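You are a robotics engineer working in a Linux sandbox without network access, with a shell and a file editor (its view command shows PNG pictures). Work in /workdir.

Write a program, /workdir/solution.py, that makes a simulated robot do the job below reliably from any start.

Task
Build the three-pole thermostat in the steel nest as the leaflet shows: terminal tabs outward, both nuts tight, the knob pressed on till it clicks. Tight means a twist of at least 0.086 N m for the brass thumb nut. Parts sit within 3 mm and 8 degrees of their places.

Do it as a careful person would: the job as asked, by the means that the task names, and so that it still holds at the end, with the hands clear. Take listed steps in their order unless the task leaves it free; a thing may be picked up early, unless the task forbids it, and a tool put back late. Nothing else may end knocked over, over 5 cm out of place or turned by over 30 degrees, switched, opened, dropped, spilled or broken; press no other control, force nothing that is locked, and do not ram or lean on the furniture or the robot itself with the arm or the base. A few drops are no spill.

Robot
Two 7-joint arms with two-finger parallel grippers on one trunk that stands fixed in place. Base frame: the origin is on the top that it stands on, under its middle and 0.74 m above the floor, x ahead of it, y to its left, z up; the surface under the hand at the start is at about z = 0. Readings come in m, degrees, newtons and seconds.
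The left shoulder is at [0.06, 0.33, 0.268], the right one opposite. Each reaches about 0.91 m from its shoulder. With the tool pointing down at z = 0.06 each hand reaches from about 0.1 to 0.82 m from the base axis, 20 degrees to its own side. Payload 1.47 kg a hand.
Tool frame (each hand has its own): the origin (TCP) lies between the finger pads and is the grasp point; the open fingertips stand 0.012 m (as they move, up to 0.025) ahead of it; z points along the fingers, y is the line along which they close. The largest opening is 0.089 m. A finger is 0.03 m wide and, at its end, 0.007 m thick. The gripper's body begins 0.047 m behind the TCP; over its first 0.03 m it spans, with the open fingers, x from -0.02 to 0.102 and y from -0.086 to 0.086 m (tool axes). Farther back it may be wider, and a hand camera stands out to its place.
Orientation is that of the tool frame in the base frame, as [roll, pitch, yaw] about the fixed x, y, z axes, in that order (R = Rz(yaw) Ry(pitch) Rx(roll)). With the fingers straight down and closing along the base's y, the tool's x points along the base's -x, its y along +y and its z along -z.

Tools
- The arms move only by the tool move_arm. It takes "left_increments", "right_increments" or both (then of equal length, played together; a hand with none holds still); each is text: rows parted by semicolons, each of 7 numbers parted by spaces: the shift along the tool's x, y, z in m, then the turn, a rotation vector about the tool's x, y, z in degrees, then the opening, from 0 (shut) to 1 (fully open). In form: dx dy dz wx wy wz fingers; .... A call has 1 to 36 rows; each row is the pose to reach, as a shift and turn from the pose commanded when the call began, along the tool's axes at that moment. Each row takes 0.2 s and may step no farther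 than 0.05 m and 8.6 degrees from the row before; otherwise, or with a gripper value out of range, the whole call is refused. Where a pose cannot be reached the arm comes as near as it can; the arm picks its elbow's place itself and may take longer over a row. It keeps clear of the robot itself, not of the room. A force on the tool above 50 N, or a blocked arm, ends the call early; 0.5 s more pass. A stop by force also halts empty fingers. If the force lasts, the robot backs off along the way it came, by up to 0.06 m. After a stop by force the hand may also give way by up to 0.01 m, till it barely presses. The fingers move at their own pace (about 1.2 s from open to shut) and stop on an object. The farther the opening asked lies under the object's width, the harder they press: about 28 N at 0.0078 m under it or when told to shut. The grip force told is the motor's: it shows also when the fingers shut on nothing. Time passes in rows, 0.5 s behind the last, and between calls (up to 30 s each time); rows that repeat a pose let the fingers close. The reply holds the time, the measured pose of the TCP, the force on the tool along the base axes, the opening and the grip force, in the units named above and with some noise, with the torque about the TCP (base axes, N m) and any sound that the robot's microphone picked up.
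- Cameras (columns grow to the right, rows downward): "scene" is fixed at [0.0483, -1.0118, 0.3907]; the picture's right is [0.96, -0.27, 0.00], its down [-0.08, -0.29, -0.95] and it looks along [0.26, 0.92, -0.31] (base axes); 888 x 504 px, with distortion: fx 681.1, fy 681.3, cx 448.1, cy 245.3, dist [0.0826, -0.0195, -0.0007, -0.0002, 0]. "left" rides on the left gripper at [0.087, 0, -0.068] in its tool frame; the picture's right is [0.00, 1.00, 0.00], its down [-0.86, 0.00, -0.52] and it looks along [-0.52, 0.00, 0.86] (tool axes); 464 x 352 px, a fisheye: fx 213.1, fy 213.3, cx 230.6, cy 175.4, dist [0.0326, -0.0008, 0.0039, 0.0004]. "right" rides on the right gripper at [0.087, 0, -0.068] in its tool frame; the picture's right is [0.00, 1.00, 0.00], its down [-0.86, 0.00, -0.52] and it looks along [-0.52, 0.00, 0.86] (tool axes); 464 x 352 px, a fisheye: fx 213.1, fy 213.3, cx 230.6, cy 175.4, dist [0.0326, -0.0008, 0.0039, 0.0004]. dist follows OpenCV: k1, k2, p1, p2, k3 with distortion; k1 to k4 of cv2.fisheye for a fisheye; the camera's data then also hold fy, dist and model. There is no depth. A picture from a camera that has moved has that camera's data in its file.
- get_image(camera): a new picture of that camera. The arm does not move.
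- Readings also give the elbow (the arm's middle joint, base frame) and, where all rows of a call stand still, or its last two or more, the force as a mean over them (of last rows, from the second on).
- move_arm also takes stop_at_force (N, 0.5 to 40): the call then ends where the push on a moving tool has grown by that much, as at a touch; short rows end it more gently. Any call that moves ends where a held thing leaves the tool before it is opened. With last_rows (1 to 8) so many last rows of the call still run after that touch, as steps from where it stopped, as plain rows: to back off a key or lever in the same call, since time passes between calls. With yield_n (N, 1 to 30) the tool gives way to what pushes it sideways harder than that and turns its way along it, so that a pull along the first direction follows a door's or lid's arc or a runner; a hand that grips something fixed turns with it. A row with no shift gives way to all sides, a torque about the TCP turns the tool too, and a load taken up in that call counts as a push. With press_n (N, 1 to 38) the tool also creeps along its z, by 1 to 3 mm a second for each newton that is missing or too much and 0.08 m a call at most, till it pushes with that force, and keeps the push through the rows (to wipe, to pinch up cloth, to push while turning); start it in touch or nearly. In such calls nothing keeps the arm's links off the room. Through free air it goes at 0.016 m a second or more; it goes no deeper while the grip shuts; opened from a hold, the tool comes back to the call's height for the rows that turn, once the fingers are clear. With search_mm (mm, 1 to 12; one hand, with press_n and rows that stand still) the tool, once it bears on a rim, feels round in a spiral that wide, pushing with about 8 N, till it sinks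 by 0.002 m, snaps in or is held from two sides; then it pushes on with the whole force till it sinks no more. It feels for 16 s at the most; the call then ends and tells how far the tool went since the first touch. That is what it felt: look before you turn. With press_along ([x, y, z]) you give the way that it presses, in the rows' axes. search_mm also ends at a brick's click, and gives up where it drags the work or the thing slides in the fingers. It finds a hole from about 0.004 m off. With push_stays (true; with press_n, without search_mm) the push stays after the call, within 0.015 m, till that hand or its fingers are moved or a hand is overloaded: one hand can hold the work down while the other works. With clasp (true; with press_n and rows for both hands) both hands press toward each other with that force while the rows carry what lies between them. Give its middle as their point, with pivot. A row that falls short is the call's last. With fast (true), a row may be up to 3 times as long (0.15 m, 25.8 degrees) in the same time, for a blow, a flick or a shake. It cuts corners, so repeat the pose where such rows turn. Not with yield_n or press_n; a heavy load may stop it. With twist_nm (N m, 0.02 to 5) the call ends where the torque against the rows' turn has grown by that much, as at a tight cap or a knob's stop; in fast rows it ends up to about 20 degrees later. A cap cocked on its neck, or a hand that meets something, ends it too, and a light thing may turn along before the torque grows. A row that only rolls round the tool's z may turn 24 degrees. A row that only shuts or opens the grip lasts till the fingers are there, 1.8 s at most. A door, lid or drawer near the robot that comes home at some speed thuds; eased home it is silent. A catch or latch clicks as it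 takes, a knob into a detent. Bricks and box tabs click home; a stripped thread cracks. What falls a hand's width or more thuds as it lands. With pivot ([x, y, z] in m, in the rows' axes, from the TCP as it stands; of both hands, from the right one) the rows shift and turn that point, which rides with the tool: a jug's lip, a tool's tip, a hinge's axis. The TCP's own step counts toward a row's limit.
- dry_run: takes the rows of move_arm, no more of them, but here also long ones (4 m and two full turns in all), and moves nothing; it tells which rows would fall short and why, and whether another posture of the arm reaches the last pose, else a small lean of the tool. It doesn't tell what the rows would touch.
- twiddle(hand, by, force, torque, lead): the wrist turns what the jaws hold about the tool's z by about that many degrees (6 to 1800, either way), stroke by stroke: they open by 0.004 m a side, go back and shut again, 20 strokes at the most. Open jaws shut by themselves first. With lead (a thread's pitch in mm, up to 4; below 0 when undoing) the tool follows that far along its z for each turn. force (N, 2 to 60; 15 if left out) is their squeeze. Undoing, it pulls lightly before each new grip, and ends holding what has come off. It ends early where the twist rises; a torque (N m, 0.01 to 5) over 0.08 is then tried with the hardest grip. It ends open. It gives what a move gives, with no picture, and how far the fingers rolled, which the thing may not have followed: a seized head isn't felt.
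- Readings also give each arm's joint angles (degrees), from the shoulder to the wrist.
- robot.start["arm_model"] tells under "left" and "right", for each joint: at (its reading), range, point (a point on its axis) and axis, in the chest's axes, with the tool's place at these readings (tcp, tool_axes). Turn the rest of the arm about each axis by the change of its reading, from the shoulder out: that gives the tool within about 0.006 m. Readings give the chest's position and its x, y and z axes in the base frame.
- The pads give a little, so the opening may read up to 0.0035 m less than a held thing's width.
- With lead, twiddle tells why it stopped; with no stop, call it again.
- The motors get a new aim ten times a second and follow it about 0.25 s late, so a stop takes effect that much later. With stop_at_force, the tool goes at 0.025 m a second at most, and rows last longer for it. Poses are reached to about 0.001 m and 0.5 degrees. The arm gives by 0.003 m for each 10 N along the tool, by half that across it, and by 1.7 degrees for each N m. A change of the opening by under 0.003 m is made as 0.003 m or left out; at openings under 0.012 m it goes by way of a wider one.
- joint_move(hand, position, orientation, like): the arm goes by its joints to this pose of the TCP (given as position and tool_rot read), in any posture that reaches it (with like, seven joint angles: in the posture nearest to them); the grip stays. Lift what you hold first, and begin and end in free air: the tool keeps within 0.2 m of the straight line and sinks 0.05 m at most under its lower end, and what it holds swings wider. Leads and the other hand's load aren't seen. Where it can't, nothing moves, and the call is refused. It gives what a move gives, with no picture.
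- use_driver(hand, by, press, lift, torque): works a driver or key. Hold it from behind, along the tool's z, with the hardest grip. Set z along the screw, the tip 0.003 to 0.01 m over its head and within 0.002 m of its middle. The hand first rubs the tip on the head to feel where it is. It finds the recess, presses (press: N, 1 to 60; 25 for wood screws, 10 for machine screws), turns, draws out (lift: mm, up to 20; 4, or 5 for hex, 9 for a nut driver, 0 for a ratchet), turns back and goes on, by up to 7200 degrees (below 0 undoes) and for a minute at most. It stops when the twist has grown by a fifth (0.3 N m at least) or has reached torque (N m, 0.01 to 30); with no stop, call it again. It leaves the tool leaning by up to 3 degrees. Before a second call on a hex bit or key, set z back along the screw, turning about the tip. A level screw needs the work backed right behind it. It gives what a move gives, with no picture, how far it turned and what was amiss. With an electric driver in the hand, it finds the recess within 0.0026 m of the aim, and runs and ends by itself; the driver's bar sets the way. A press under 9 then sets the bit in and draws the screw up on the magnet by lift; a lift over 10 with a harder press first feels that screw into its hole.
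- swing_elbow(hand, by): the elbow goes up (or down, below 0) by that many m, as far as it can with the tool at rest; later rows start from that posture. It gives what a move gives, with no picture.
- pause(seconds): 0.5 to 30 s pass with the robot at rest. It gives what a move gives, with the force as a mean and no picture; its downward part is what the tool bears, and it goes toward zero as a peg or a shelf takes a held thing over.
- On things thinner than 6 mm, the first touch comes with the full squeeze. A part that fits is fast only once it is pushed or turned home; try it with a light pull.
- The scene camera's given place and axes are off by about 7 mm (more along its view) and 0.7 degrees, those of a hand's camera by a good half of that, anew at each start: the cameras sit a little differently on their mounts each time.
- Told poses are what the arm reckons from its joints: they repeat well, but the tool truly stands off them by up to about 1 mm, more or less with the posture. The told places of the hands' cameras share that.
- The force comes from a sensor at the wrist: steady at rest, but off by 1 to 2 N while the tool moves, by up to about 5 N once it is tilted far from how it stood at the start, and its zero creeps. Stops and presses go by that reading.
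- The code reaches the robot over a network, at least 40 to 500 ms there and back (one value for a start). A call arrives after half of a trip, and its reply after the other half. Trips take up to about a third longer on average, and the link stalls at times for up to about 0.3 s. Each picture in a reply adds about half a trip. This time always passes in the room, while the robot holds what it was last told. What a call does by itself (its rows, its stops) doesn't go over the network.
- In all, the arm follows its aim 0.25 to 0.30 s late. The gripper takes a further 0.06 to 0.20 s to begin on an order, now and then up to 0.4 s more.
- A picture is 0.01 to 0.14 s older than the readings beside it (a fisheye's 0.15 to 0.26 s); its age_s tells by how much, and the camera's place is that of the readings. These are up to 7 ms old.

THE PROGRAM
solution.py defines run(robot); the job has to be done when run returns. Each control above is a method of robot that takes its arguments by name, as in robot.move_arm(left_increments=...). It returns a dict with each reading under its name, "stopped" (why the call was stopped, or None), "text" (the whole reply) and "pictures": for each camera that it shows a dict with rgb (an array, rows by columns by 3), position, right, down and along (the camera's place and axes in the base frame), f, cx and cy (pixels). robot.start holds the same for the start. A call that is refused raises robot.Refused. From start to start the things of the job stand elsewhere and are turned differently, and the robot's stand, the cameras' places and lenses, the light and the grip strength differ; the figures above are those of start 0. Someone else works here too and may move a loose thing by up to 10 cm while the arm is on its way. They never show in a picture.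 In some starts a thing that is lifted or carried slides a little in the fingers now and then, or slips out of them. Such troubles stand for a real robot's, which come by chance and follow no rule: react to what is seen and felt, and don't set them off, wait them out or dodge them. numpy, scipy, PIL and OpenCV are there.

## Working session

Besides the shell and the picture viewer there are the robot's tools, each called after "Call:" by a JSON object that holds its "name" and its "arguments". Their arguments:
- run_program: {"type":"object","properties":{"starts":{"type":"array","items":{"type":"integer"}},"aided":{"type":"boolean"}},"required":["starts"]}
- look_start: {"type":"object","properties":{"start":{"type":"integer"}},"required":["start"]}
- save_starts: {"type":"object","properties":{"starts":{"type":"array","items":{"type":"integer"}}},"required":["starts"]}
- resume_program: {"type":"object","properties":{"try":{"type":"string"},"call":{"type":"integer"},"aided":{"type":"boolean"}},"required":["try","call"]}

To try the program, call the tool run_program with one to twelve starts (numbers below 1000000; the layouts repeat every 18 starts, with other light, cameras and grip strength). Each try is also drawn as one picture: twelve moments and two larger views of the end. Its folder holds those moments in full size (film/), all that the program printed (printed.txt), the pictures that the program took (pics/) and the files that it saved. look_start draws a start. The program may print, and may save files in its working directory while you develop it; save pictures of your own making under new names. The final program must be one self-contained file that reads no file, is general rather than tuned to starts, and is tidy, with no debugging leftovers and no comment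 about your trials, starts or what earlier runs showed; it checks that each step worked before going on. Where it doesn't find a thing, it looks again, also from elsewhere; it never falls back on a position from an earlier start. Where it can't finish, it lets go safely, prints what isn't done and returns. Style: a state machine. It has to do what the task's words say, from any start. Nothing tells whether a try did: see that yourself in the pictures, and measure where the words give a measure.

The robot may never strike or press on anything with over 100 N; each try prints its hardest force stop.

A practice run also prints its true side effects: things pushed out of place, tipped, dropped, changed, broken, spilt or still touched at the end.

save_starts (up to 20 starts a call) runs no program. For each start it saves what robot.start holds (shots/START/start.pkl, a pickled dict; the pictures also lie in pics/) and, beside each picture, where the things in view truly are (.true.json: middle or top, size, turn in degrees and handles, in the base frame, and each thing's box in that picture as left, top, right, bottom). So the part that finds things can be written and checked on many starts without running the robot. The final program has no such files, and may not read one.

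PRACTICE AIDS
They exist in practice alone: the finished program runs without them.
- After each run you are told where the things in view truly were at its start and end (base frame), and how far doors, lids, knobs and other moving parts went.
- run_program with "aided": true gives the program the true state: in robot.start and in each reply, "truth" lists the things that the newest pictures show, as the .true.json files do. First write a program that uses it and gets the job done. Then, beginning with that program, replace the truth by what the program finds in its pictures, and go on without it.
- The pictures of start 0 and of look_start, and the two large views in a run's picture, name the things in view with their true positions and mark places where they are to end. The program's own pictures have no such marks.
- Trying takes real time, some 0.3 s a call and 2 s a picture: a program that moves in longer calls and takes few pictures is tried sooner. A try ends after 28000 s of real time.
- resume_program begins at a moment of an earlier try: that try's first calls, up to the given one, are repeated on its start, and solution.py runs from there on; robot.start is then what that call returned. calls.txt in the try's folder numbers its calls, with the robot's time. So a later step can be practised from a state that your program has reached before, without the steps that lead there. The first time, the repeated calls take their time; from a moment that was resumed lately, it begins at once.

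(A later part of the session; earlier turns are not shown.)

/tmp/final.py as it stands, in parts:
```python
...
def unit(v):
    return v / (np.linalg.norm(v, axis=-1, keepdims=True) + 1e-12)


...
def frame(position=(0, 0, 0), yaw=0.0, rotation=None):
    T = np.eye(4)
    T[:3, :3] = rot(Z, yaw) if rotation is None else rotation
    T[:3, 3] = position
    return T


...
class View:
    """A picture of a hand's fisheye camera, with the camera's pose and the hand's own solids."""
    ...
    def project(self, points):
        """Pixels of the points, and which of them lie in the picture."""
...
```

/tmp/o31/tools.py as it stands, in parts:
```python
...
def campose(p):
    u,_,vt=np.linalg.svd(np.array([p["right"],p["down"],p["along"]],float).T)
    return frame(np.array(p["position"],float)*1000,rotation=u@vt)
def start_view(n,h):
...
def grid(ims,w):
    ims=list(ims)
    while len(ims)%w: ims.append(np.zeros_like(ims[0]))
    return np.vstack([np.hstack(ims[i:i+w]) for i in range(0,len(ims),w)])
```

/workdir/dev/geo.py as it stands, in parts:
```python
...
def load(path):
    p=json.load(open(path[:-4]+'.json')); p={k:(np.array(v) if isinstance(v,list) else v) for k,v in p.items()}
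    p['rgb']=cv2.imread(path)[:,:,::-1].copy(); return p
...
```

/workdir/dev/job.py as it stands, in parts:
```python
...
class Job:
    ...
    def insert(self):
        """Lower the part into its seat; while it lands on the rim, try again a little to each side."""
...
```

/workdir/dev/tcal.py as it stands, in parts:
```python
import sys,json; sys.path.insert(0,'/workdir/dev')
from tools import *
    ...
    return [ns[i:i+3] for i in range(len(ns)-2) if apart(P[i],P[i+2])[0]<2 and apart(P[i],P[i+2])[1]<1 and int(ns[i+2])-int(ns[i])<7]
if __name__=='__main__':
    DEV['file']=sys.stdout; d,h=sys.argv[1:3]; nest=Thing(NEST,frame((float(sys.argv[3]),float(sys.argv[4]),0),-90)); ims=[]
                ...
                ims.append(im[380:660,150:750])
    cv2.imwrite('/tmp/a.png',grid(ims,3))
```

Call:
{"name": "run_program", "arguments": {"starts": [332,333,334,335,336,337]}}

```text
start 332: the program ran to its end; ended at 1285 s after 480 calls; force stops 0; side effects: none; picture: runs/066_start332/film.png
truly, at the start (base frame, m): ceramic switch body middle [0.251, 0.313, 0.036], turned 69.0 degrees; brass terminal middle [0.223, 0.186, 0.013], turned -94.0 degrees; brass terminal middle [0.223, 0.142, 0.013], turned -89.0 degrees; brass terminal middle [0.223, 0.098, 0.013], turned -84.0 degrees; brass terminal middle [0.269, 0.186, 0.013], turned -94.0 degrees; brass terminal middle [0.269, 0.142, 0.013], turned -89.0 degrees; brass terminal middle [0.269, 0.098, 0.013], turned -84.0 degrees; contact bridge middle [0.465, 0.111, 0.02], turned -97.0 degrees; contact bridge middle [0.457, 0.068, 0.02], turned -101.0 degrees; contact bridge middle [0.449, 0.025, 0.02], turned -105.0 degrees; pusher yoke middle [0.193, -0.062, 0.005], turned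 -11.0 degrees; sensor capsule middle [0.44, -0.123, 0.008], turned 165.0 degrees; spindle bracket middle [0.078, -0.126, 0.016], turned -127.0 degrees; brass thumb nut middle [0.381, -0.47, 0.005], turned -69.0 degrees; brass thumb nut middle [0.281, -0.355, 0.005], turned -170.0 degrees; dial knob middle [0.386, -0.304, 0.01], turned -157.0 degrees
truly, at the end (base frame, m): ceramic switch body middle [0.33, -0.1, 0.048], turned 90.0 degrees; brass terminal middle [0.307, -0.081, 0.029], turned -91.0 degrees; brass terminal middle [0.307, -0.1, 0.029], turned -90.0 degrees; brass terminal middle [0.307, -0.119, 0.029], turned -90.0 degrees; contact bridge middle [0.33, -0.119, 0.035], turned -90.0 degrees; contact bridge middle [0.331, -0.081, 0.035], turned -91.0 degrees; contact bridge middle [0.331, -0.1, 0.036], turned -90.0 degrees; pusher yoke middle [0.331, -0.099, 0.055], turned -90.0 degrees; sensor capsule middle [0.333, -0.099, 0.064], turned -90.0 degrees; spindle bracket middle [0.331, -0.1, 0.084], turned -90.0 degrees; brass thumb nut middle [0.33, -0.135, 0.081], turned 41.0 degrees; brass thumb nut middle [0.33, -0.065, 0.081], turned 100.0 degrees; dial knob middle [0.331, -0.1, 0.097], turned -159.0 degrees
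The thermostat is built.

start 333: the program ran to its end; ended at 1259 s after 512 calls; force stops 0; side effects: none; picture: runs/066_start333/film.png
truly, at the start (base frame, m): ceramic switch body middle [0.327, 0.418, 0.036], turned -55.0 degrees; brass terminal middle [0.261, 0.274, 0.013], turned -101.0 degrees; brass terminal middle [0.255, 0.23, 0.013], turned -96.0 degrees; brass terminal middle [0.25, 0.186, 0.013], turned -91.0 degrees; brass terminal middle [0.306, 0.268, 0.013], turned -101.0 degrees; brass terminal middle [0.301, 0.224, 0.013], turned -96.0 degrees; brass terminal middle [0.295, 0.18, 0.013], turned -91.0 degrees; contact bridge middle [0.582, 0.242, 0.02], turned -95.0 degrees; contact bridge middle [0.576, 0.199, 0.02], turned -99.0 degrees; contact bridge middle [0.57, 0.155, 0.02], turned -103.0 degrees; pusher yoke middle [0.258, 0.014, 0.005], turned 126.0 degrees; sensor capsule middle [0.35, -0.15, 0.008], turned -137.0 degrees; spindle bracket middle [0.521, -0.143, 0.016], turned 34.0 degrees; brass thumb nut middle [0.254, -0.341, 0.005], turned -17.0 degrees; brass thumb nut middle [0.442, -0.271, 0.005], turned 130.0 degrees; dial knob middle [0.377, 0.092, 0.01], turned 179.0 degrees
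truly, at the end (base frame, m): ceramic switch body middle [0.38, 0.0, 0.048], turned -90.0 degrees; brass terminal middle [0.355, 0.0, 0.029], turned -90.0 degrees; brass terminal middle [0.404, -0.019, 0.029], turned 90.0 degrees; brass terminal middle [0.355, 0.019, 0.029], turned -90.0 degrees; brass terminal middle [0.356, -0.019, 0.029], turned -90.0 degrees; brass terminal middle [0.404, 0.0, 0.029], turned 90.0 degrees; brass terminal middle [0.403, 0.02, 0.029], turned 90.0 degrees; contact bridge middle [0.38, -0.019, 0.035], turned -90.0 degrees; pusher yoke middle [0.379, 0.001, 0.055], turned 91.0 degrees; sensor capsule middle [0.381, 0.001, 0.064], turned -90.0 degrees; spindle bracket middle [0.379, 0.0, 0.084], turned 90.0 degrees; brass thumb nut middle [0.38, 0.035, 0.081], turned -127.0 degrees; brass thumb nut middle [0.38, -0.035, 0.081], turned 149.0 degrees; dial knob middle [0.379, 0.0, 0.097], turned 178.0 degrees; terminal tray middle [0.278, 0.227, 0.007], turned -97.0 degrees
The thermostat is built.

start 334: the program ran to its end; ended at 1435 s after 561 calls; force stops 0; side effects: none; picture: runs/066_start334/film.png
truly, at the start (base frame, m): ceramic switch body middle [0.261, 0.398, 0.036], turned 5.0 degrees; brass terminal middle [0.187, 0.227, 0.013], turned -124.0 degrees; brass terminal middle [0.164, 0.189, 0.013], turned -119.0 degrees; brass terminal middle [0.142, 0.15, 0.013], turned -114.0 degrees; brass terminal middle [0.226, 0.204, 0.013], turned -124.0 degrees; brass terminal middle [0.204, 0.165, 0.013], turned -119.0 degrees; brass terminal middle [0.182, 0.127, 0.013], turned -114.0 degrees; contact bridge middle [0.406, 0.295, 0.02], turned -86.0 degrees; contact bridge middle [0.406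, 0.251, 0.02], turned -90.0 degrees; contact bridge middle [0.407, 0.207, 0.02], turned -94.0 degrees; pusher yoke middle [0.411, 0.066, 0.005], turned 161.0 degrees; sensor capsule middle [0.346, -0.15, 0.008], turned -18.0 degrees; spindle bracket middle [0.267, -0.444, 0.016], turned 98.0 degrees; brass thumb nut middle [0.363, -0.259, 0.005], turned -142.0 degrees; brass thumb nut middle [0.447, -0.159, 0.005], turned -44.0 degrees; dial knob middle [0.214, -0.201, 0.01], turned 20.0 degrees
truly, at the end (base frame, m): ceramic switch body middle [0.33, 0.0, 0.048], turned -90.0 degrees; brass terminal middle [0.354, 0.018, 0.029], turned 90.0 degrees; pusher yoke middle [0.33, -0.001, 0.055], turned 91.0 degrees; sensor capsule middle [0.333, -0.001, 0.064], turned -88.0 degrees; spindle bracket middle [0.33, 0.0, 0.084], turned 90.0 degrees; brass thumb nut middle [0.33, -0.035, 0.081], turned -137.0 degrees; brass thumb nut middle [0.33, 0.035, 0.081], turned -30.0 degrees; dial knob middle [0.33, 0.0, 0.097], turned 50.0 degrees; bridge tray middle [0.406, 0.251, 0.007], turned -89.0 degrees
The thermostat is built.

start 335: the program ran to its end; ended at 1441 s after 559 calls; force stops 0; side effects: none; picture: runs/066_start335/film.png
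truly, at the start (base frame, m): ceramic switch body middle [0.271, 0.311, 0.036], turned 81.0 degrees; brass terminal middle [0.143, 0.109, 0.013], turned -86.0 degrees; brass terminal middle [0.149, 0.065, 0.013], turned -81.0 degrees; brass terminal middle [0.155, 0.021, 0.013], turned -76.0 degrees; brass terminal middle [0.188, 0.115, 0.013], turned -86.0 degrees; brass terminal middle [0.194, 0.071, 0.013], turned -81.0 degrees; brass terminal middle [0.2, 0.027, 0.013], turned -76.0 degrees; contact bridge middle [0.419, 0.173, 0.02], turned -113.0 degrees; contact bridge middle [0.4, 0.134, 0.02], turned -117.0 degrees; contact bridge middle [0.38, 0.094, 0.02], turned -121.0 degrees; pusher yoke middle [0.162, -0.066, 0.005], turned -22.0 degrees; sensor capsule middle [0.483, -0.415, 0.008], turned -137.0 degrees; spindle bracket middle [0.431, -0.085, 0.016], turned -3.0 degrees; brass thumb nut middle [0.418, -0.163, 0.005], turned -73.0 degrees; brass thumb nut middle [0.154, -0.455, 0.005], turned 43.0 degrees; dial knob middle [0.235, -0.154, 0.01], turned 51.0 degrees
truly, at the end (base frame, m): ceramic switch body middle [0.33, -0.05, 0.048], turned 90.0 degrees; brass terminal middle [0.305, -0.049, 0.029], turned -90.0 degrees; brass terminal middle [0.354, -0.069, 0.029], turned 90.0 degrees; brass terminal middle [0.306, -0.068, 0.029], turned -90.0 degrees; contact bridge middle [0.329, -0.03, 0.035], turned -90.0 degrees; contact bridge middle [0.33, -0.05, 0.036], turned -91.0 degrees; contact bridge middle [0.33, -0.068, 0.035], turned -90.0 degrees; pusher yoke middle [0.329, -0.049, 0.055], turned -90.0 degrees; sensor capsule middle [0.331, -0.049, 0.064], turned -90.0 degrees; spindle bracket middle [0.33, -0.049, 0.084], turned 90.0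 degrees; brass thumb nut middle [0.33, -0.085, 0.081], turned -71.0 degrees; brass thumb nut middle [0.33, -0.015, 0.081], turned 13.0 degrees; dial knob middle [0.33, -0.049, 0.097], turned 65.0 degrees
carry: stopped in row 4 (right hand): the held thing left the tool; the commanded pose is now the measured one
carry: stopped in row 6 (right hand): the held thing left the tool; the commanded pose is now the measured one
carry: stopped in row 6 (right hand): the held thing left the tool; the commanded pose is now the measured one
The thermostat is built.

start 336: the program ran to its end; ended at 1340 s after 515 calls; force stops 0; side effects: none; picture: runs/066_start336/film.png
truly, at the start (base frame, m): ceramic switch body middle [0.472, 0.012, 0.036], turned 59.0 degrees; brass terminal middle [0.141, 0.13, 0.013], turned -93.0 degrees; brass terminal middle [0.142, 0.086, 0.013], turned -88.0 degrees; brass terminal middle [0.143, 0.041, 0.013], turned -83.0 degrees; brass terminal middle [0.187, 0.131, 0.013], turned -93.0 degrees; brass terminal middle [0.188, 0.087, 0.013], turned -88.0 degrees; brass terminal middle [0.189, 0.042, 0.013], turned -83.0 degrees; contact bridge middle [0.313, 0.258, 0.02], turned -67.0 degrees; contact bridge middle [0.328, 0.217, 0.02], turned -71.0 degrees; contact bridge middle [0.343, 0.176, 0.02], turned -75.0 degrees; pusher yoke middle [0.419, -0.237, 0.005], turned -173.0 degrees; sensor capsule middle [0.452, -0.126, 0.008], turned -87.0 degrees; spindle bracket middle [0.25, -0.301, 0.016], turned 156.0 degrees; brass thumb nut middle [0.299, -0.134, 0.005], turned 139.0 degrees; brass thumb nut middle [0.062, -0.155, 0.005], turned -123.0 degrees; dial knob middle [0.23, -0.216, 0.01], turned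 -100.0 degrees
truly, at the end (base frame, m): ceramic switch body middle [0.33, -0.05, 0.048], turned 90.0 degrees; brass terminal middle [0.306, -0.049, 0.029], turned -90.0 degrees; brass terminal middle [0.306, -0.03, 0.029], turned -90.0 degrees; brass terminal middle [0.354, -0.049, 0.029], turned 90.0 degrees; brass terminal middle [0.354, -0.068, 0.029], turned 91.0 degrees; brass terminal middle [0.306, -0.068, 0.029], turned -90.0 degrees; contact bridge middle [0.33, -0.03, 0.035], turned -90.0 degrees; contact bridge middle [0.33, -0.068, 0.035], turned -90.0 degrees; contact bridge middle [0.33, -0.049, 0.036], turned -90.0 degrees; pusher yoke middle [0.329, -0.049, 0.055], turned -90.0 degrees; sensor capsule middle [0.331, -0.049, 0.064], turned -91.0 degrees; spindle bracket middle [0.33, -0.049, 0.084], turned -90.0 degrees; brass thumb nut middle [0.33, -0.085, 0.081], turned 130.0 degrees; brass thumb nut middle [0.33, -0.015, 0.081], turned -77.0 degrees; dial knob middle [0.33, -0.049, 0.097], turned 155.0 degrees
The thermostat is built.

start 337: the program ran to its end; ended at 1192 s after 480 calls; force stops 0; side effects: none; picture: runs/066_start337/film.png
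truly, at the start (base frame, m): ceramic switch body middle [0.629, 0.371, 0.036], turned 1.0 degrees; brass terminal middle [0.283, 0.254, 0.013], turned -130.0 degrees; brass terminal middle [0.257, 0.218, 0.013], turned -125.0 degrees; brass terminal middle [0.23, 0.183, 0.013], turned -120.0 degrees; brass terminal middle [0.32, 0.227, 0.013], turned -130.0 degrees; brass terminal middle [0.294, 0.191, 0.013], turned -125.0 degrees; brass terminal middle [0.267, 0.155, 0.013], turned -120.0 degrees; contact bridge middle [0.484, 0.283, 0.02], turned -101.0 degrees; contact bridge middle [0.473, 0.24, 0.02], turned -105.0 degrees; contact bridge middle [0.462, 0.198, 0.02], turned -109.0 degrees; pusher yoke middle [0.473, -0.222, 0.005], turned -137.0 degrees; sensor capsule middle [0.218, -0.186, 0.008], turned -57.0 degrees; spindle bracket middle [0.576, -0.277, 0.016], turned -48.0 degrees; brass thumb nut middle [0.54, -0.056, 0.005], turned 145.0 degrees; brass thumb nut middle [0.502, -0.116, 0.005], turned -151.0 degrees; dial knob middle [0.406, -0.364, 0.01], turned 176.0 degrees
truly, at the end (base frame, m): ceramic switch body middle [0.38, 0.05, 0.048], turned -90.0 degrees; brass terminal middle [0.356, 0.049, 0.029], turned -90.0 degrees; brass terminal middle [0.404, 0.05, 0.029], turned 90.0 degrees; brass terminal middle [0.356, 0.03, 0.029], turned -90.0 degrees; brass terminal middle [0.356, 0.069, 0.029], turned -89.0 degrees; brass terminal middle [0.404, 0.068, 0.029], turned 89.0 degrees; brass terminal middle [0.404, 0.03, 0.029], turned 90.0 degrees; contact bridge middle [0.379, 0.068, 0.035], turned -90.0 degrees; contact bridge middle [0.38, 0.03, 0.035], turned -90.0 degrees; contact bridge middle [0.38, 0.049, 0.036], turned -90.0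 degrees; pusher yoke middle [0.379, 0.049, 0.055], turned -89.0 degrees; sensor capsule middle [0.381, 0.049, 0.064], turned -89.0 degrees; spindle bracket middle [0.38, 0.049, 0.084], turned 90.0 degrees; brass thumb nut middle [0.38, 0.085, 0.081], turned 59.0 degrees; brass thumb nut middle [0.38, 0.015, 0.081], turned -143.0 degrees; dial knob middle [0.38, 0.049, 0.097], turned -123.0 degrees
The thermostat is built.
```

```bash
ls /workdir/runs | tail -6
```

```text
066_start332
066_start333
066_start334
066_start335
066_start336
066_start337
```

```bash
cd /workdir; cmp solution.py old/final066.py && echo "solution.py is the clean build"
```

```text
solution.py is the clean build
```

Call:
{"name": "run_program", "arguments": {"starts": [338,339,345,347]}}

```text
start 338: the program ran to its end; ended at 1458 s after 587 calls; force stops 0; side effects: none; picture: runs/067_start338/film.png
truly, at the start (base frame, m): ceramic switch body middle [0.09, 0.184, 0.036], turned -30.0 degrees; brass terminal middle [0.224, 0.181, 0.013], turned -94.0 degrees; brass terminal middle [0.224, 0.136, 0.013], turned -89.0 degrees; brass terminal middle [0.224, 0.092, 0.013], turned -84.0 degrees; brass terminal middle [0.27, 0.181, 0.013], turned -94.0 degrees; brass terminal middle [0.27, 0.136, 0.013], turned -89.0 degrees; brass terminal middle [0.27, 0.092, 0.013], turned -84.0 degrees; contact bridge middle [0.397, 0.219, 0.02], turned -86.0 degrees; contact bridge middle [0.397, 0.175, 0.02], turned -90.0 degrees; contact bridge middle [0.398, 0.131, 0.02], turned -94.0 degrees; pusher yoke middle [0.254, -0.484, 0.005], turned -19.0 degrees; sensor capsule middle [0.166, -0.19, 0.008], turned 50.0 degrees; spindle bracket middle [0.385, -0.046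, 0.016], turned -18.0 degrees; brass thumb nut middle [0.337, -0.219, 0.005], turned 100.0 degrees; brass thumb nut middle [0.359, -0.288, 0.005], turned 46.0 degrees; dial knob middle [0.464, -0.458, 0.01], turned -122.0 degrees
truly, at the end (base frame, m): ceramic switch body middle [0.28, -0.05, 0.048], turned 90.0 degrees; brass terminal middle [0.255, -0.051, 0.029], turned -90.0 degrees; brass terminal middle [0.255, -0.031, 0.029], turned -92.0 degrees; brass terminal middle [0.303, -0.031, 0.029], turned 90.0 degrees; brass terminal middle [0.303, -0.05, 0.029], turned 90.0 degrees; brass terminal middle [0.304, -0.07, 0.029], turned 90.0 degrees; brass terminal middle [0.256, -0.069, 0.029], turned -90.0 degrees; contact bridge middle [0.279, -0.031, 0.035], turned -90.0 degrees; contact bridge middle [0.279, -0.07, 0.035], turned -89.0 degrees; contact bridge middle [0.279, -0.05, 0.036], turned -90.0 degrees; pusher yoke middle [0.279, -0.051, 0.055], turned 90.0 degrees; sensor capsule middle [0.282, -0.051, 0.064], turned -88.0 degrees; spindle bracket middle [0.28, -0.05, 0.084], turned -90.0 degrees; brass thumb nut middle [0.28, -0.085, 0.081], turned 90.0 degrees; brass thumb nut middle [0.28, -0.015, 0.081], turned 15.0 degrees; dial knob middle [0.28, -0.05, 0.097], turned -1.0 degrees
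The thermostat is built.

start 339: the program ran to its end; ended at 1115 s after 458 calls; force stops 0; side effects: none; picture: runs/067_start339/film.png
truly, at the start (base frame, m): ceramic switch body middle [0.322, 0.293, 0.036], turned 26.0 degrees; brass terminal middle [0.271, 0.147, 0.013], turned -112.0 degrees; brass terminal middle [0.257, 0.105, 0.013], turned -107.0 degrees; brass terminal middle [0.243, 0.063, 0.013], turned -102.0 degrees; brass terminal middle [0.315, 0.133, 0.013], turned -112.0 degrees; brass terminal middle [0.301, 0.091, 0.013], turned -107.0 degrees; brass terminal middle [0.287, 0.049, 0.013], turned -102.0 degrees; contact bridge middle [0.465, 0.037, 0.02], turned -99.0 degrees; contact bridge middle [0.456, -0.006, 0.02], turned -103.0 degrees; contact bridge middle [0.447, -0.049, 0.02], turned -107.0 degrees; pusher yoke middle [0.365, -0.39, 0.005], turned -10.0 degrees; sensor capsule middle [0.345, -0.277, 0.008], turned -85.0 degrees; spindle bracket middle [0.483, -0.29, 0.016], turned -131.0 degrees; brass thumb nut middle [0.514, -0.58, 0.005], turned -120.0 degrees; brass thumb nut middle [0.592, -0.391, 0.005], turned -170.0 degrees; dial knob middle [0.29, -0.47, 0.01], turned 30.0 degrees
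truly, at the end (base frame, m): ceramic switch body middle [0.38, -0.15, 0.048], turned -90.0 degrees; brass terminal middle [0.356, -0.131, 0.029], turned -90.0 degrees; brass terminal middle [0.356, -0.169, 0.029], turned -90.0 degrees; brass terminal middle [0.356, -0.15, 0.029], turned -90.0 degrees; brass terminal middle [0.404, -0.169, 0.029], turned 90.0 degrees; brass terminal middle [0.404, -0.15, 0.029], turned 90.0 degrees; contact bridge middle [0.38, -0.131, 0.035], turned -90.0 degrees; contact bridge middle [0.38, -0.15, 0.036], turned -90.0 degrees; contact bridge middle [0.38, -0.169, 0.035], turned -89.0 degrees; pusher yoke middle [0.38, -0.15, 0.055], turned 90.0 degrees; sensor capsule middle [0.382, -0.15, 0.064], turned -90.0 degrees; spindle bracket middle [0.38, -0.15, 0.084], turned -90.0 degrees; brass thumb nut middle [0.38, -0.115, 0.081], turned -32.0 degrees; brass thumb nut middle [0.38, -0.185, 0.081], turned -168.0 degrees; dial knob middle [0.38, -0.15, 0.097], turned 91.0 degrees
The thermostat is built.

start 345: the program ran to its end; ended at 1475 s after 639 calls; force stops 0; side effects: none; picture: runs/067_start345/film.png
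truly, at the start (base frame, m): ceramic switch body middle [0.839, -0.09, 0.036], turned 129.0 degrees; brass terminal middle [0.643, 0.054, 0.013], turned 166.0 degrees; brass terminal middle [0.6, 0.061, 0.013], turned 171.0 degrees; brass terminal middle [0.556, 0.069, 0.013], turned 176.0 degrees; brass terminal middle [0.635, 0.008, 0.013], turned 166.0 degrees; brass terminal middle [0.592, 0.016, 0.013], turned 171.0 degrees; brass terminal middle [0.548, 0.024, 0.013], turned 176.0 degrees; contact bridge middle [0.598, -0.128, 0.02], turned -147.0 degrees; contact bridge middle [0.56, -0.15, 0.02], turned -151.0 degrees; contact bridge middle [0.522, -0.172, 0.02], turned -155.0 degrees; pusher yoke middle [0.323, 0.164, 0.005], turned -68.0 degrees; sensor capsule middle [0.262, -0.113, 0.008], turned 92.0 degrees; spindle bracket middle [0.245, 0.0, 0.016], turned 6.0 degrees; brass thumb nut middle [0.135, 0.068, 0.005], turned 117.0 degrees; brass thumb nut middle [0.078, -0.217, 0.005], turned -53.0 degrees; dial knob middle [0.158, 0.237, 0.01], turned -149.0 degrees
truly, at the end (base frame, m): ceramic switch body middle [0.4, -0.03, 0.048], turned 0.0 degrees; brass terminal middle [0.418, -0.005, 0.029], turned 180.0 degrees; brass terminal middle [0.399, -0.006, 0.029], turned -180.0 degrees; brass terminal middle [0.4, -0.054, 0.029], turned 0.0 degrees; brass terminal middle [0.38, -0.006, 0.029], turned -180.0 degrees; brass terminal middle [0.419, -0.054, 0.029], turned 0.0 degrees; brass terminal middle [0.38, -0.054, 0.029], turned 0.0 degrees; contact bridge middle [0.399, -0.03, 0.036], turned 180.0 degrees; contact bridge middle [0.418, -0.029, 0.035], turned 180.0 degrees; contact bridge middle [0.381, -0.03, 0.035], turned -179.0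 degrees; pusher yoke middle [0.4, -0.029, 0.055], turned 1.0 degrees; sensor capsule middle [0.4, -0.032, 0.064], turned -178.0 degrees; spindle bracket middle [0.4, -0.03, 0.084], turned 0.0 degrees; brass thumb nut middle [0.365, -0.03, 0.081], turned 85.0 degrees; brass thumb nut middle [0.435, -0.03, 0.081], turned -122.0 degrees; dial knob middle [0.4, -0.03, 0.097], turned -86.0 degrees
carry: stopped in row 6 (right hand): the held thing left the tool; the commanded pose is now the measured one
The thermostat is built.

start 347: the program ran to its end; ended at 1332 s after 517 calls; force stops 0; side effects: none; picture: runs/067_start347/film.png
truly, at the start (base frame, m): ceramic switch body middle [0.157, -0.187, 0.036], turned 30.0 degrees; brass terminal middle [0.267, -0.093, 0.013], turned 1.0 degrees; brass terminal middle [0.311, -0.089, 0.013], turned 6.0 degrees; brass terminal middle [0.356, -0.085, 0.013], turned 11.0 degrees; brass terminal middle [0.263, -0.047, 0.013], turned 1.0 degrees; brass terminal middle [0.307, -0.043, 0.013], turned 6.0 degrees; brass terminal middle [0.351, -0.039, 0.013], turned 11.0 degrees; contact bridge middle [0.249, 0.144, 0.02], turned 30.0 degrees; contact bridge middle [0.288, 0.165, 0.02], turned 26.0 degrees; contact bridge middle [0.327, 0.185, 0.02], turned 22.0 degrees; pusher yoke middle [0.455, 0.124, 0.005], turned 65.0 degrees; sensor capsule middle [0.54, -0.114, 0.008], turned -56.0 degrees; spindle bracket middle [0.79, 0.02, 0.016], turned 52.0 degrees; brass thumb nut middle [0.79, -0.087, 0.005], turned -128.0 degrees; brass thumb nut middle [0.599, 0.034, 0.005], turned -89.0 degrees; dial knob middle [0.697, -0.135, 0.01], turned -13.0 degrees
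truly, at the end (base frame, m): ceramic switch body middle [0.5, 0.03, 0.048], turned 0.0 degrees; brass terminal middle [0.499, 0.006, 0.029], turned 0.0 degrees; brass terminal middle [0.48, 0.006, 0.029], turned 0.0 degrees; brass terminal middle [0.519, 0.006, 0.029], turned 0.0 degrees; contact bridge middle [0.48, 0.03, 0.035], turned 1.0 degrees; contact bridge middle [0.519, 0.03, 0.035], turned 0.0 degrees; contact bridge middle [0.499, 0.03, 0.036], turned -1.0 degrees; pusher yoke middle [0.5, 0.03, 0.055], turned -179.0 degrees; sensor capsule middle [0.5, 0.031, 0.064], turned 1.0 degrees; spindle bracket middle [0.5, 0.029, 0.084], turned 0.0 degrees; brass thumb nut middle [0.465, 0.03, 0.081], turned -140.0 degrees; brass thumb nut middle [0.535, 0.03, 0.081], turned -98.0 degrees; dial knob middle [0.5, 0.029, 0.097], turned 1.0 degrees; bridge tray middle [0.288, 0.165, 0.007], turned 27.0 degrees; leaflet middle [0.618, 0.298, 0.133], turned 1.0 degrees
The thermostat is built.
```

```bash
ls /workdir/runs | tail -4
```

```text
067_start338
067_start339
067_start345
067_start347
```

```bash
cd /workdir/dev; cat > tver.py <<'E'
import sys; sys.path.insert(0,'/workdir/dev')
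from tools import *
from job import *
import json,re
N={'066_start332':(330,-100),'066_start333':(380,0),'066_start334':(330,0),'066_start335':(330,-50),'066_start336':(330,-50),'067_start339':(380,-150),'067_start347':(500,30)}
def campose(p):
    u,_,vt=np.linalg.svd(np.array([p[a] for a in('right','down','along')]).T); return frame(np.array(p['position'])*1000,rotation=u@vt)
def near(d):
    out=[]; c=np.array([*N[d],40.])
    for f in sorted(glob.glob(f'/workdir/runs/{d}/pics/*.json'),key=lambda f:int(f.split('/')[-1].split('_')[0])):
        if 'scene' in f: continue
        p=json.load(open(f)); T=campose(p); v=c-T[:3,3]
        if np.linalg.norm(v)<260 and unit(v)@T[:3,2]>0.9: out.append((f,p,T))
    return out
def crop(d,f,p,T,size=230):
    p=dict(p,rgb=cv2.imread(f[:-5]+'.png')); v=View(p,T,frame(),[]); c=np.array([*N[d],38.])
    (x,y),_=v.project(c); h=int(58*p['f']/np.linalg.norm(c-T[:3,3]))
    im=cv2.getRectSubPix(p['rgb'],(2*h,2*h),(float(x),float(y))); im=cv2.resize(im,(size,size),interpolation=cv2.INTER_CUBIC)
    im=(255*(im/255)**0.8).astype(np.uint8); cv2.putText(im,d[-3:]+' '+f.split('/')[-1][:-5],(3,14),0,0.45,(0,0,255),1); return im
if __name__=='__main__':
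    ims=[]
    for d in N:
        L=near(d); print(d,len(L))
        ims+=[crop(d,*L[k],size=200) for k in (-17,-16,-15,-14,-13,-12,-11,-1)]
    cv2.imwrite('/tmp/a.png',grid(ims,8))
E
OMP_NUM_THREADS=1 python tver.py
```

```text
066_start332 38
066_start333 38
066_start334 40
066_start335 38
066_start336 38
067_start339 38
067_start347 38
```

View /tmp/a.png

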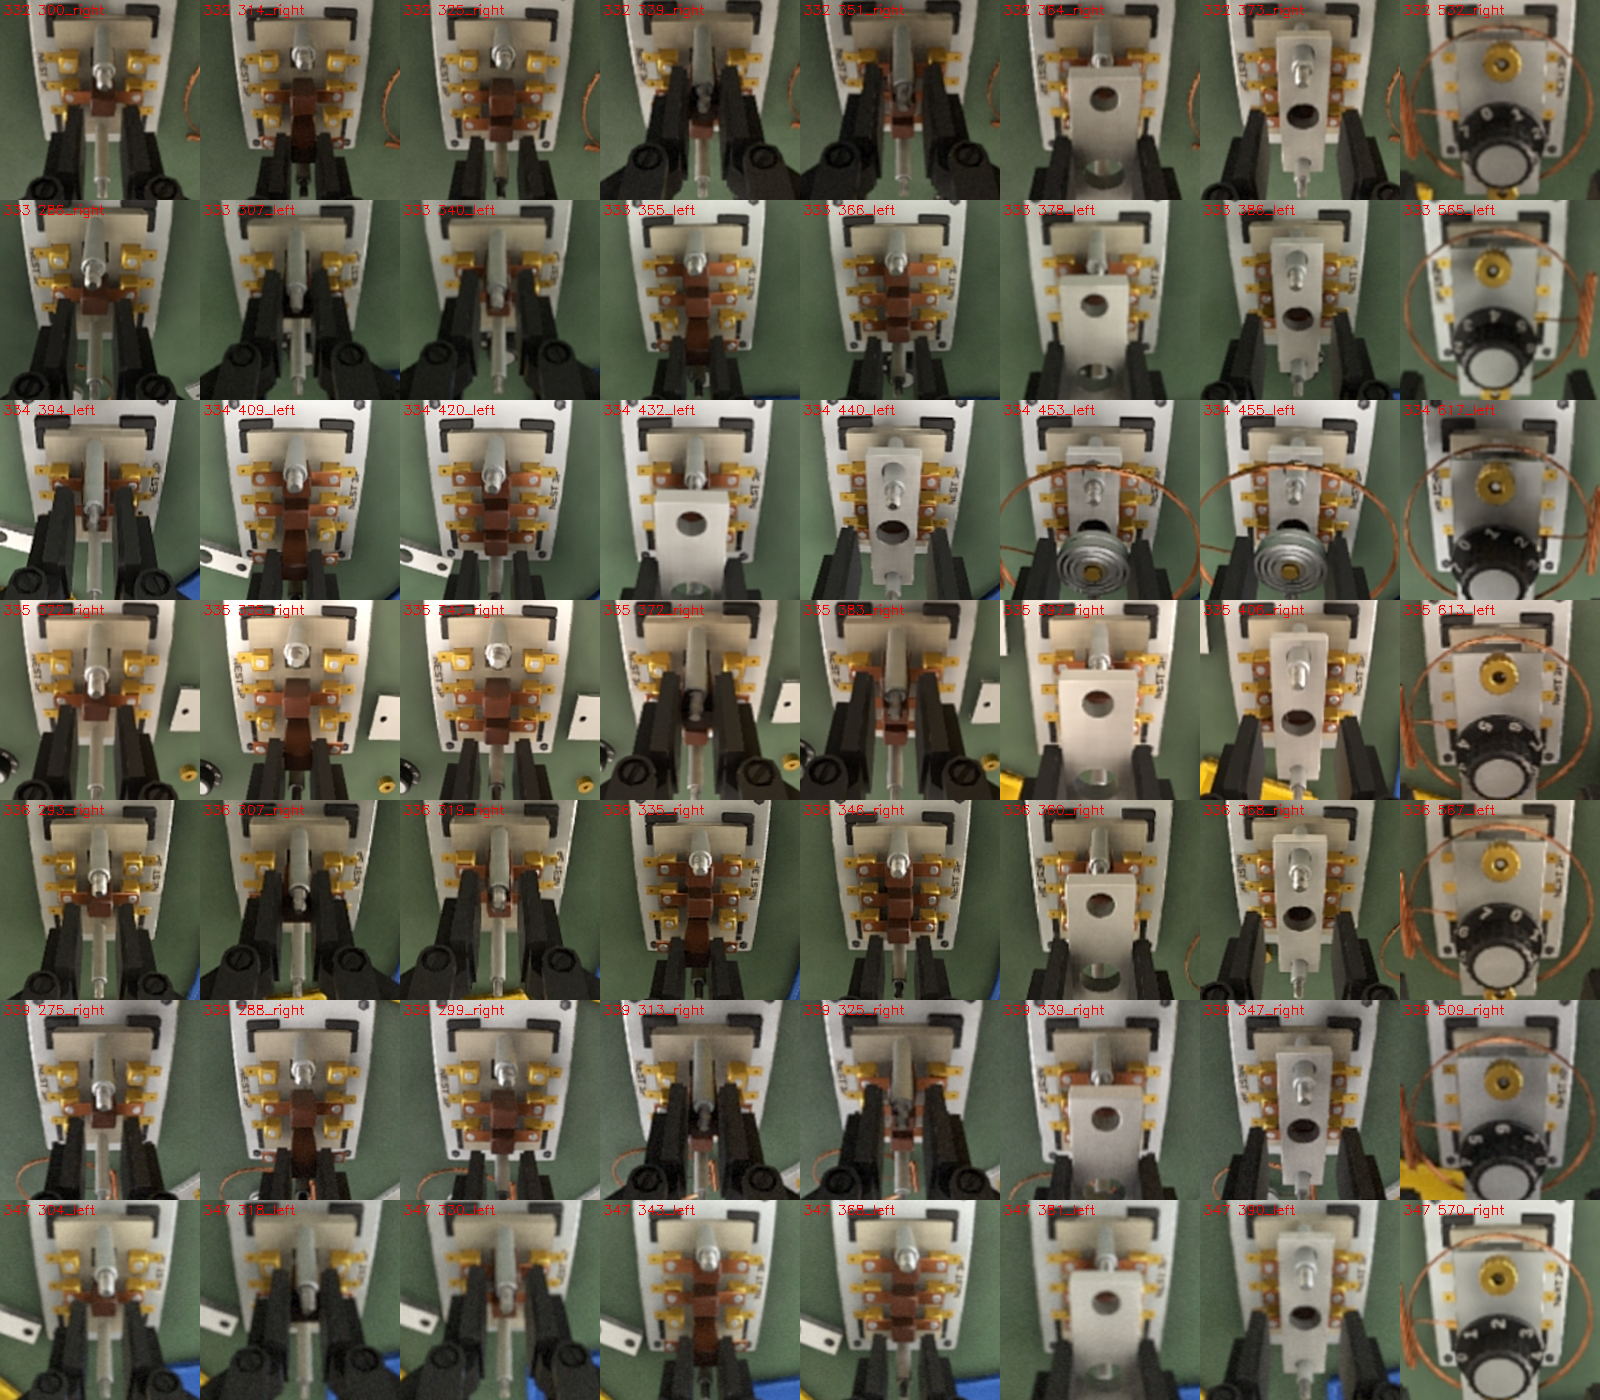

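```bash
cd /workdir; for d in runs/066_start33[2-7] runs/067_start*; do cmp -s solution.py $d/solution.py && echo -n "same " || echo -n "DIFFERENT "; done; echo; grep -c "left the tool" runs/066_start33[2-7]/printed.txt runs/067_start*/printed.txt | grep -v ":0"; grep -n "^NUT_TORQUE" solution.py
```

```text
same same same same same same same same same same 
runs/066_start335/printed.txt:3
runs/067_start345/printed.txt:1
1952:NUT_TORQUE, NUT_LEVEL, THREAD_PITCH, LEAST_RUN, LONGEST_RUN = 0.14, 5.5, 0.8, 1950, 3300
```

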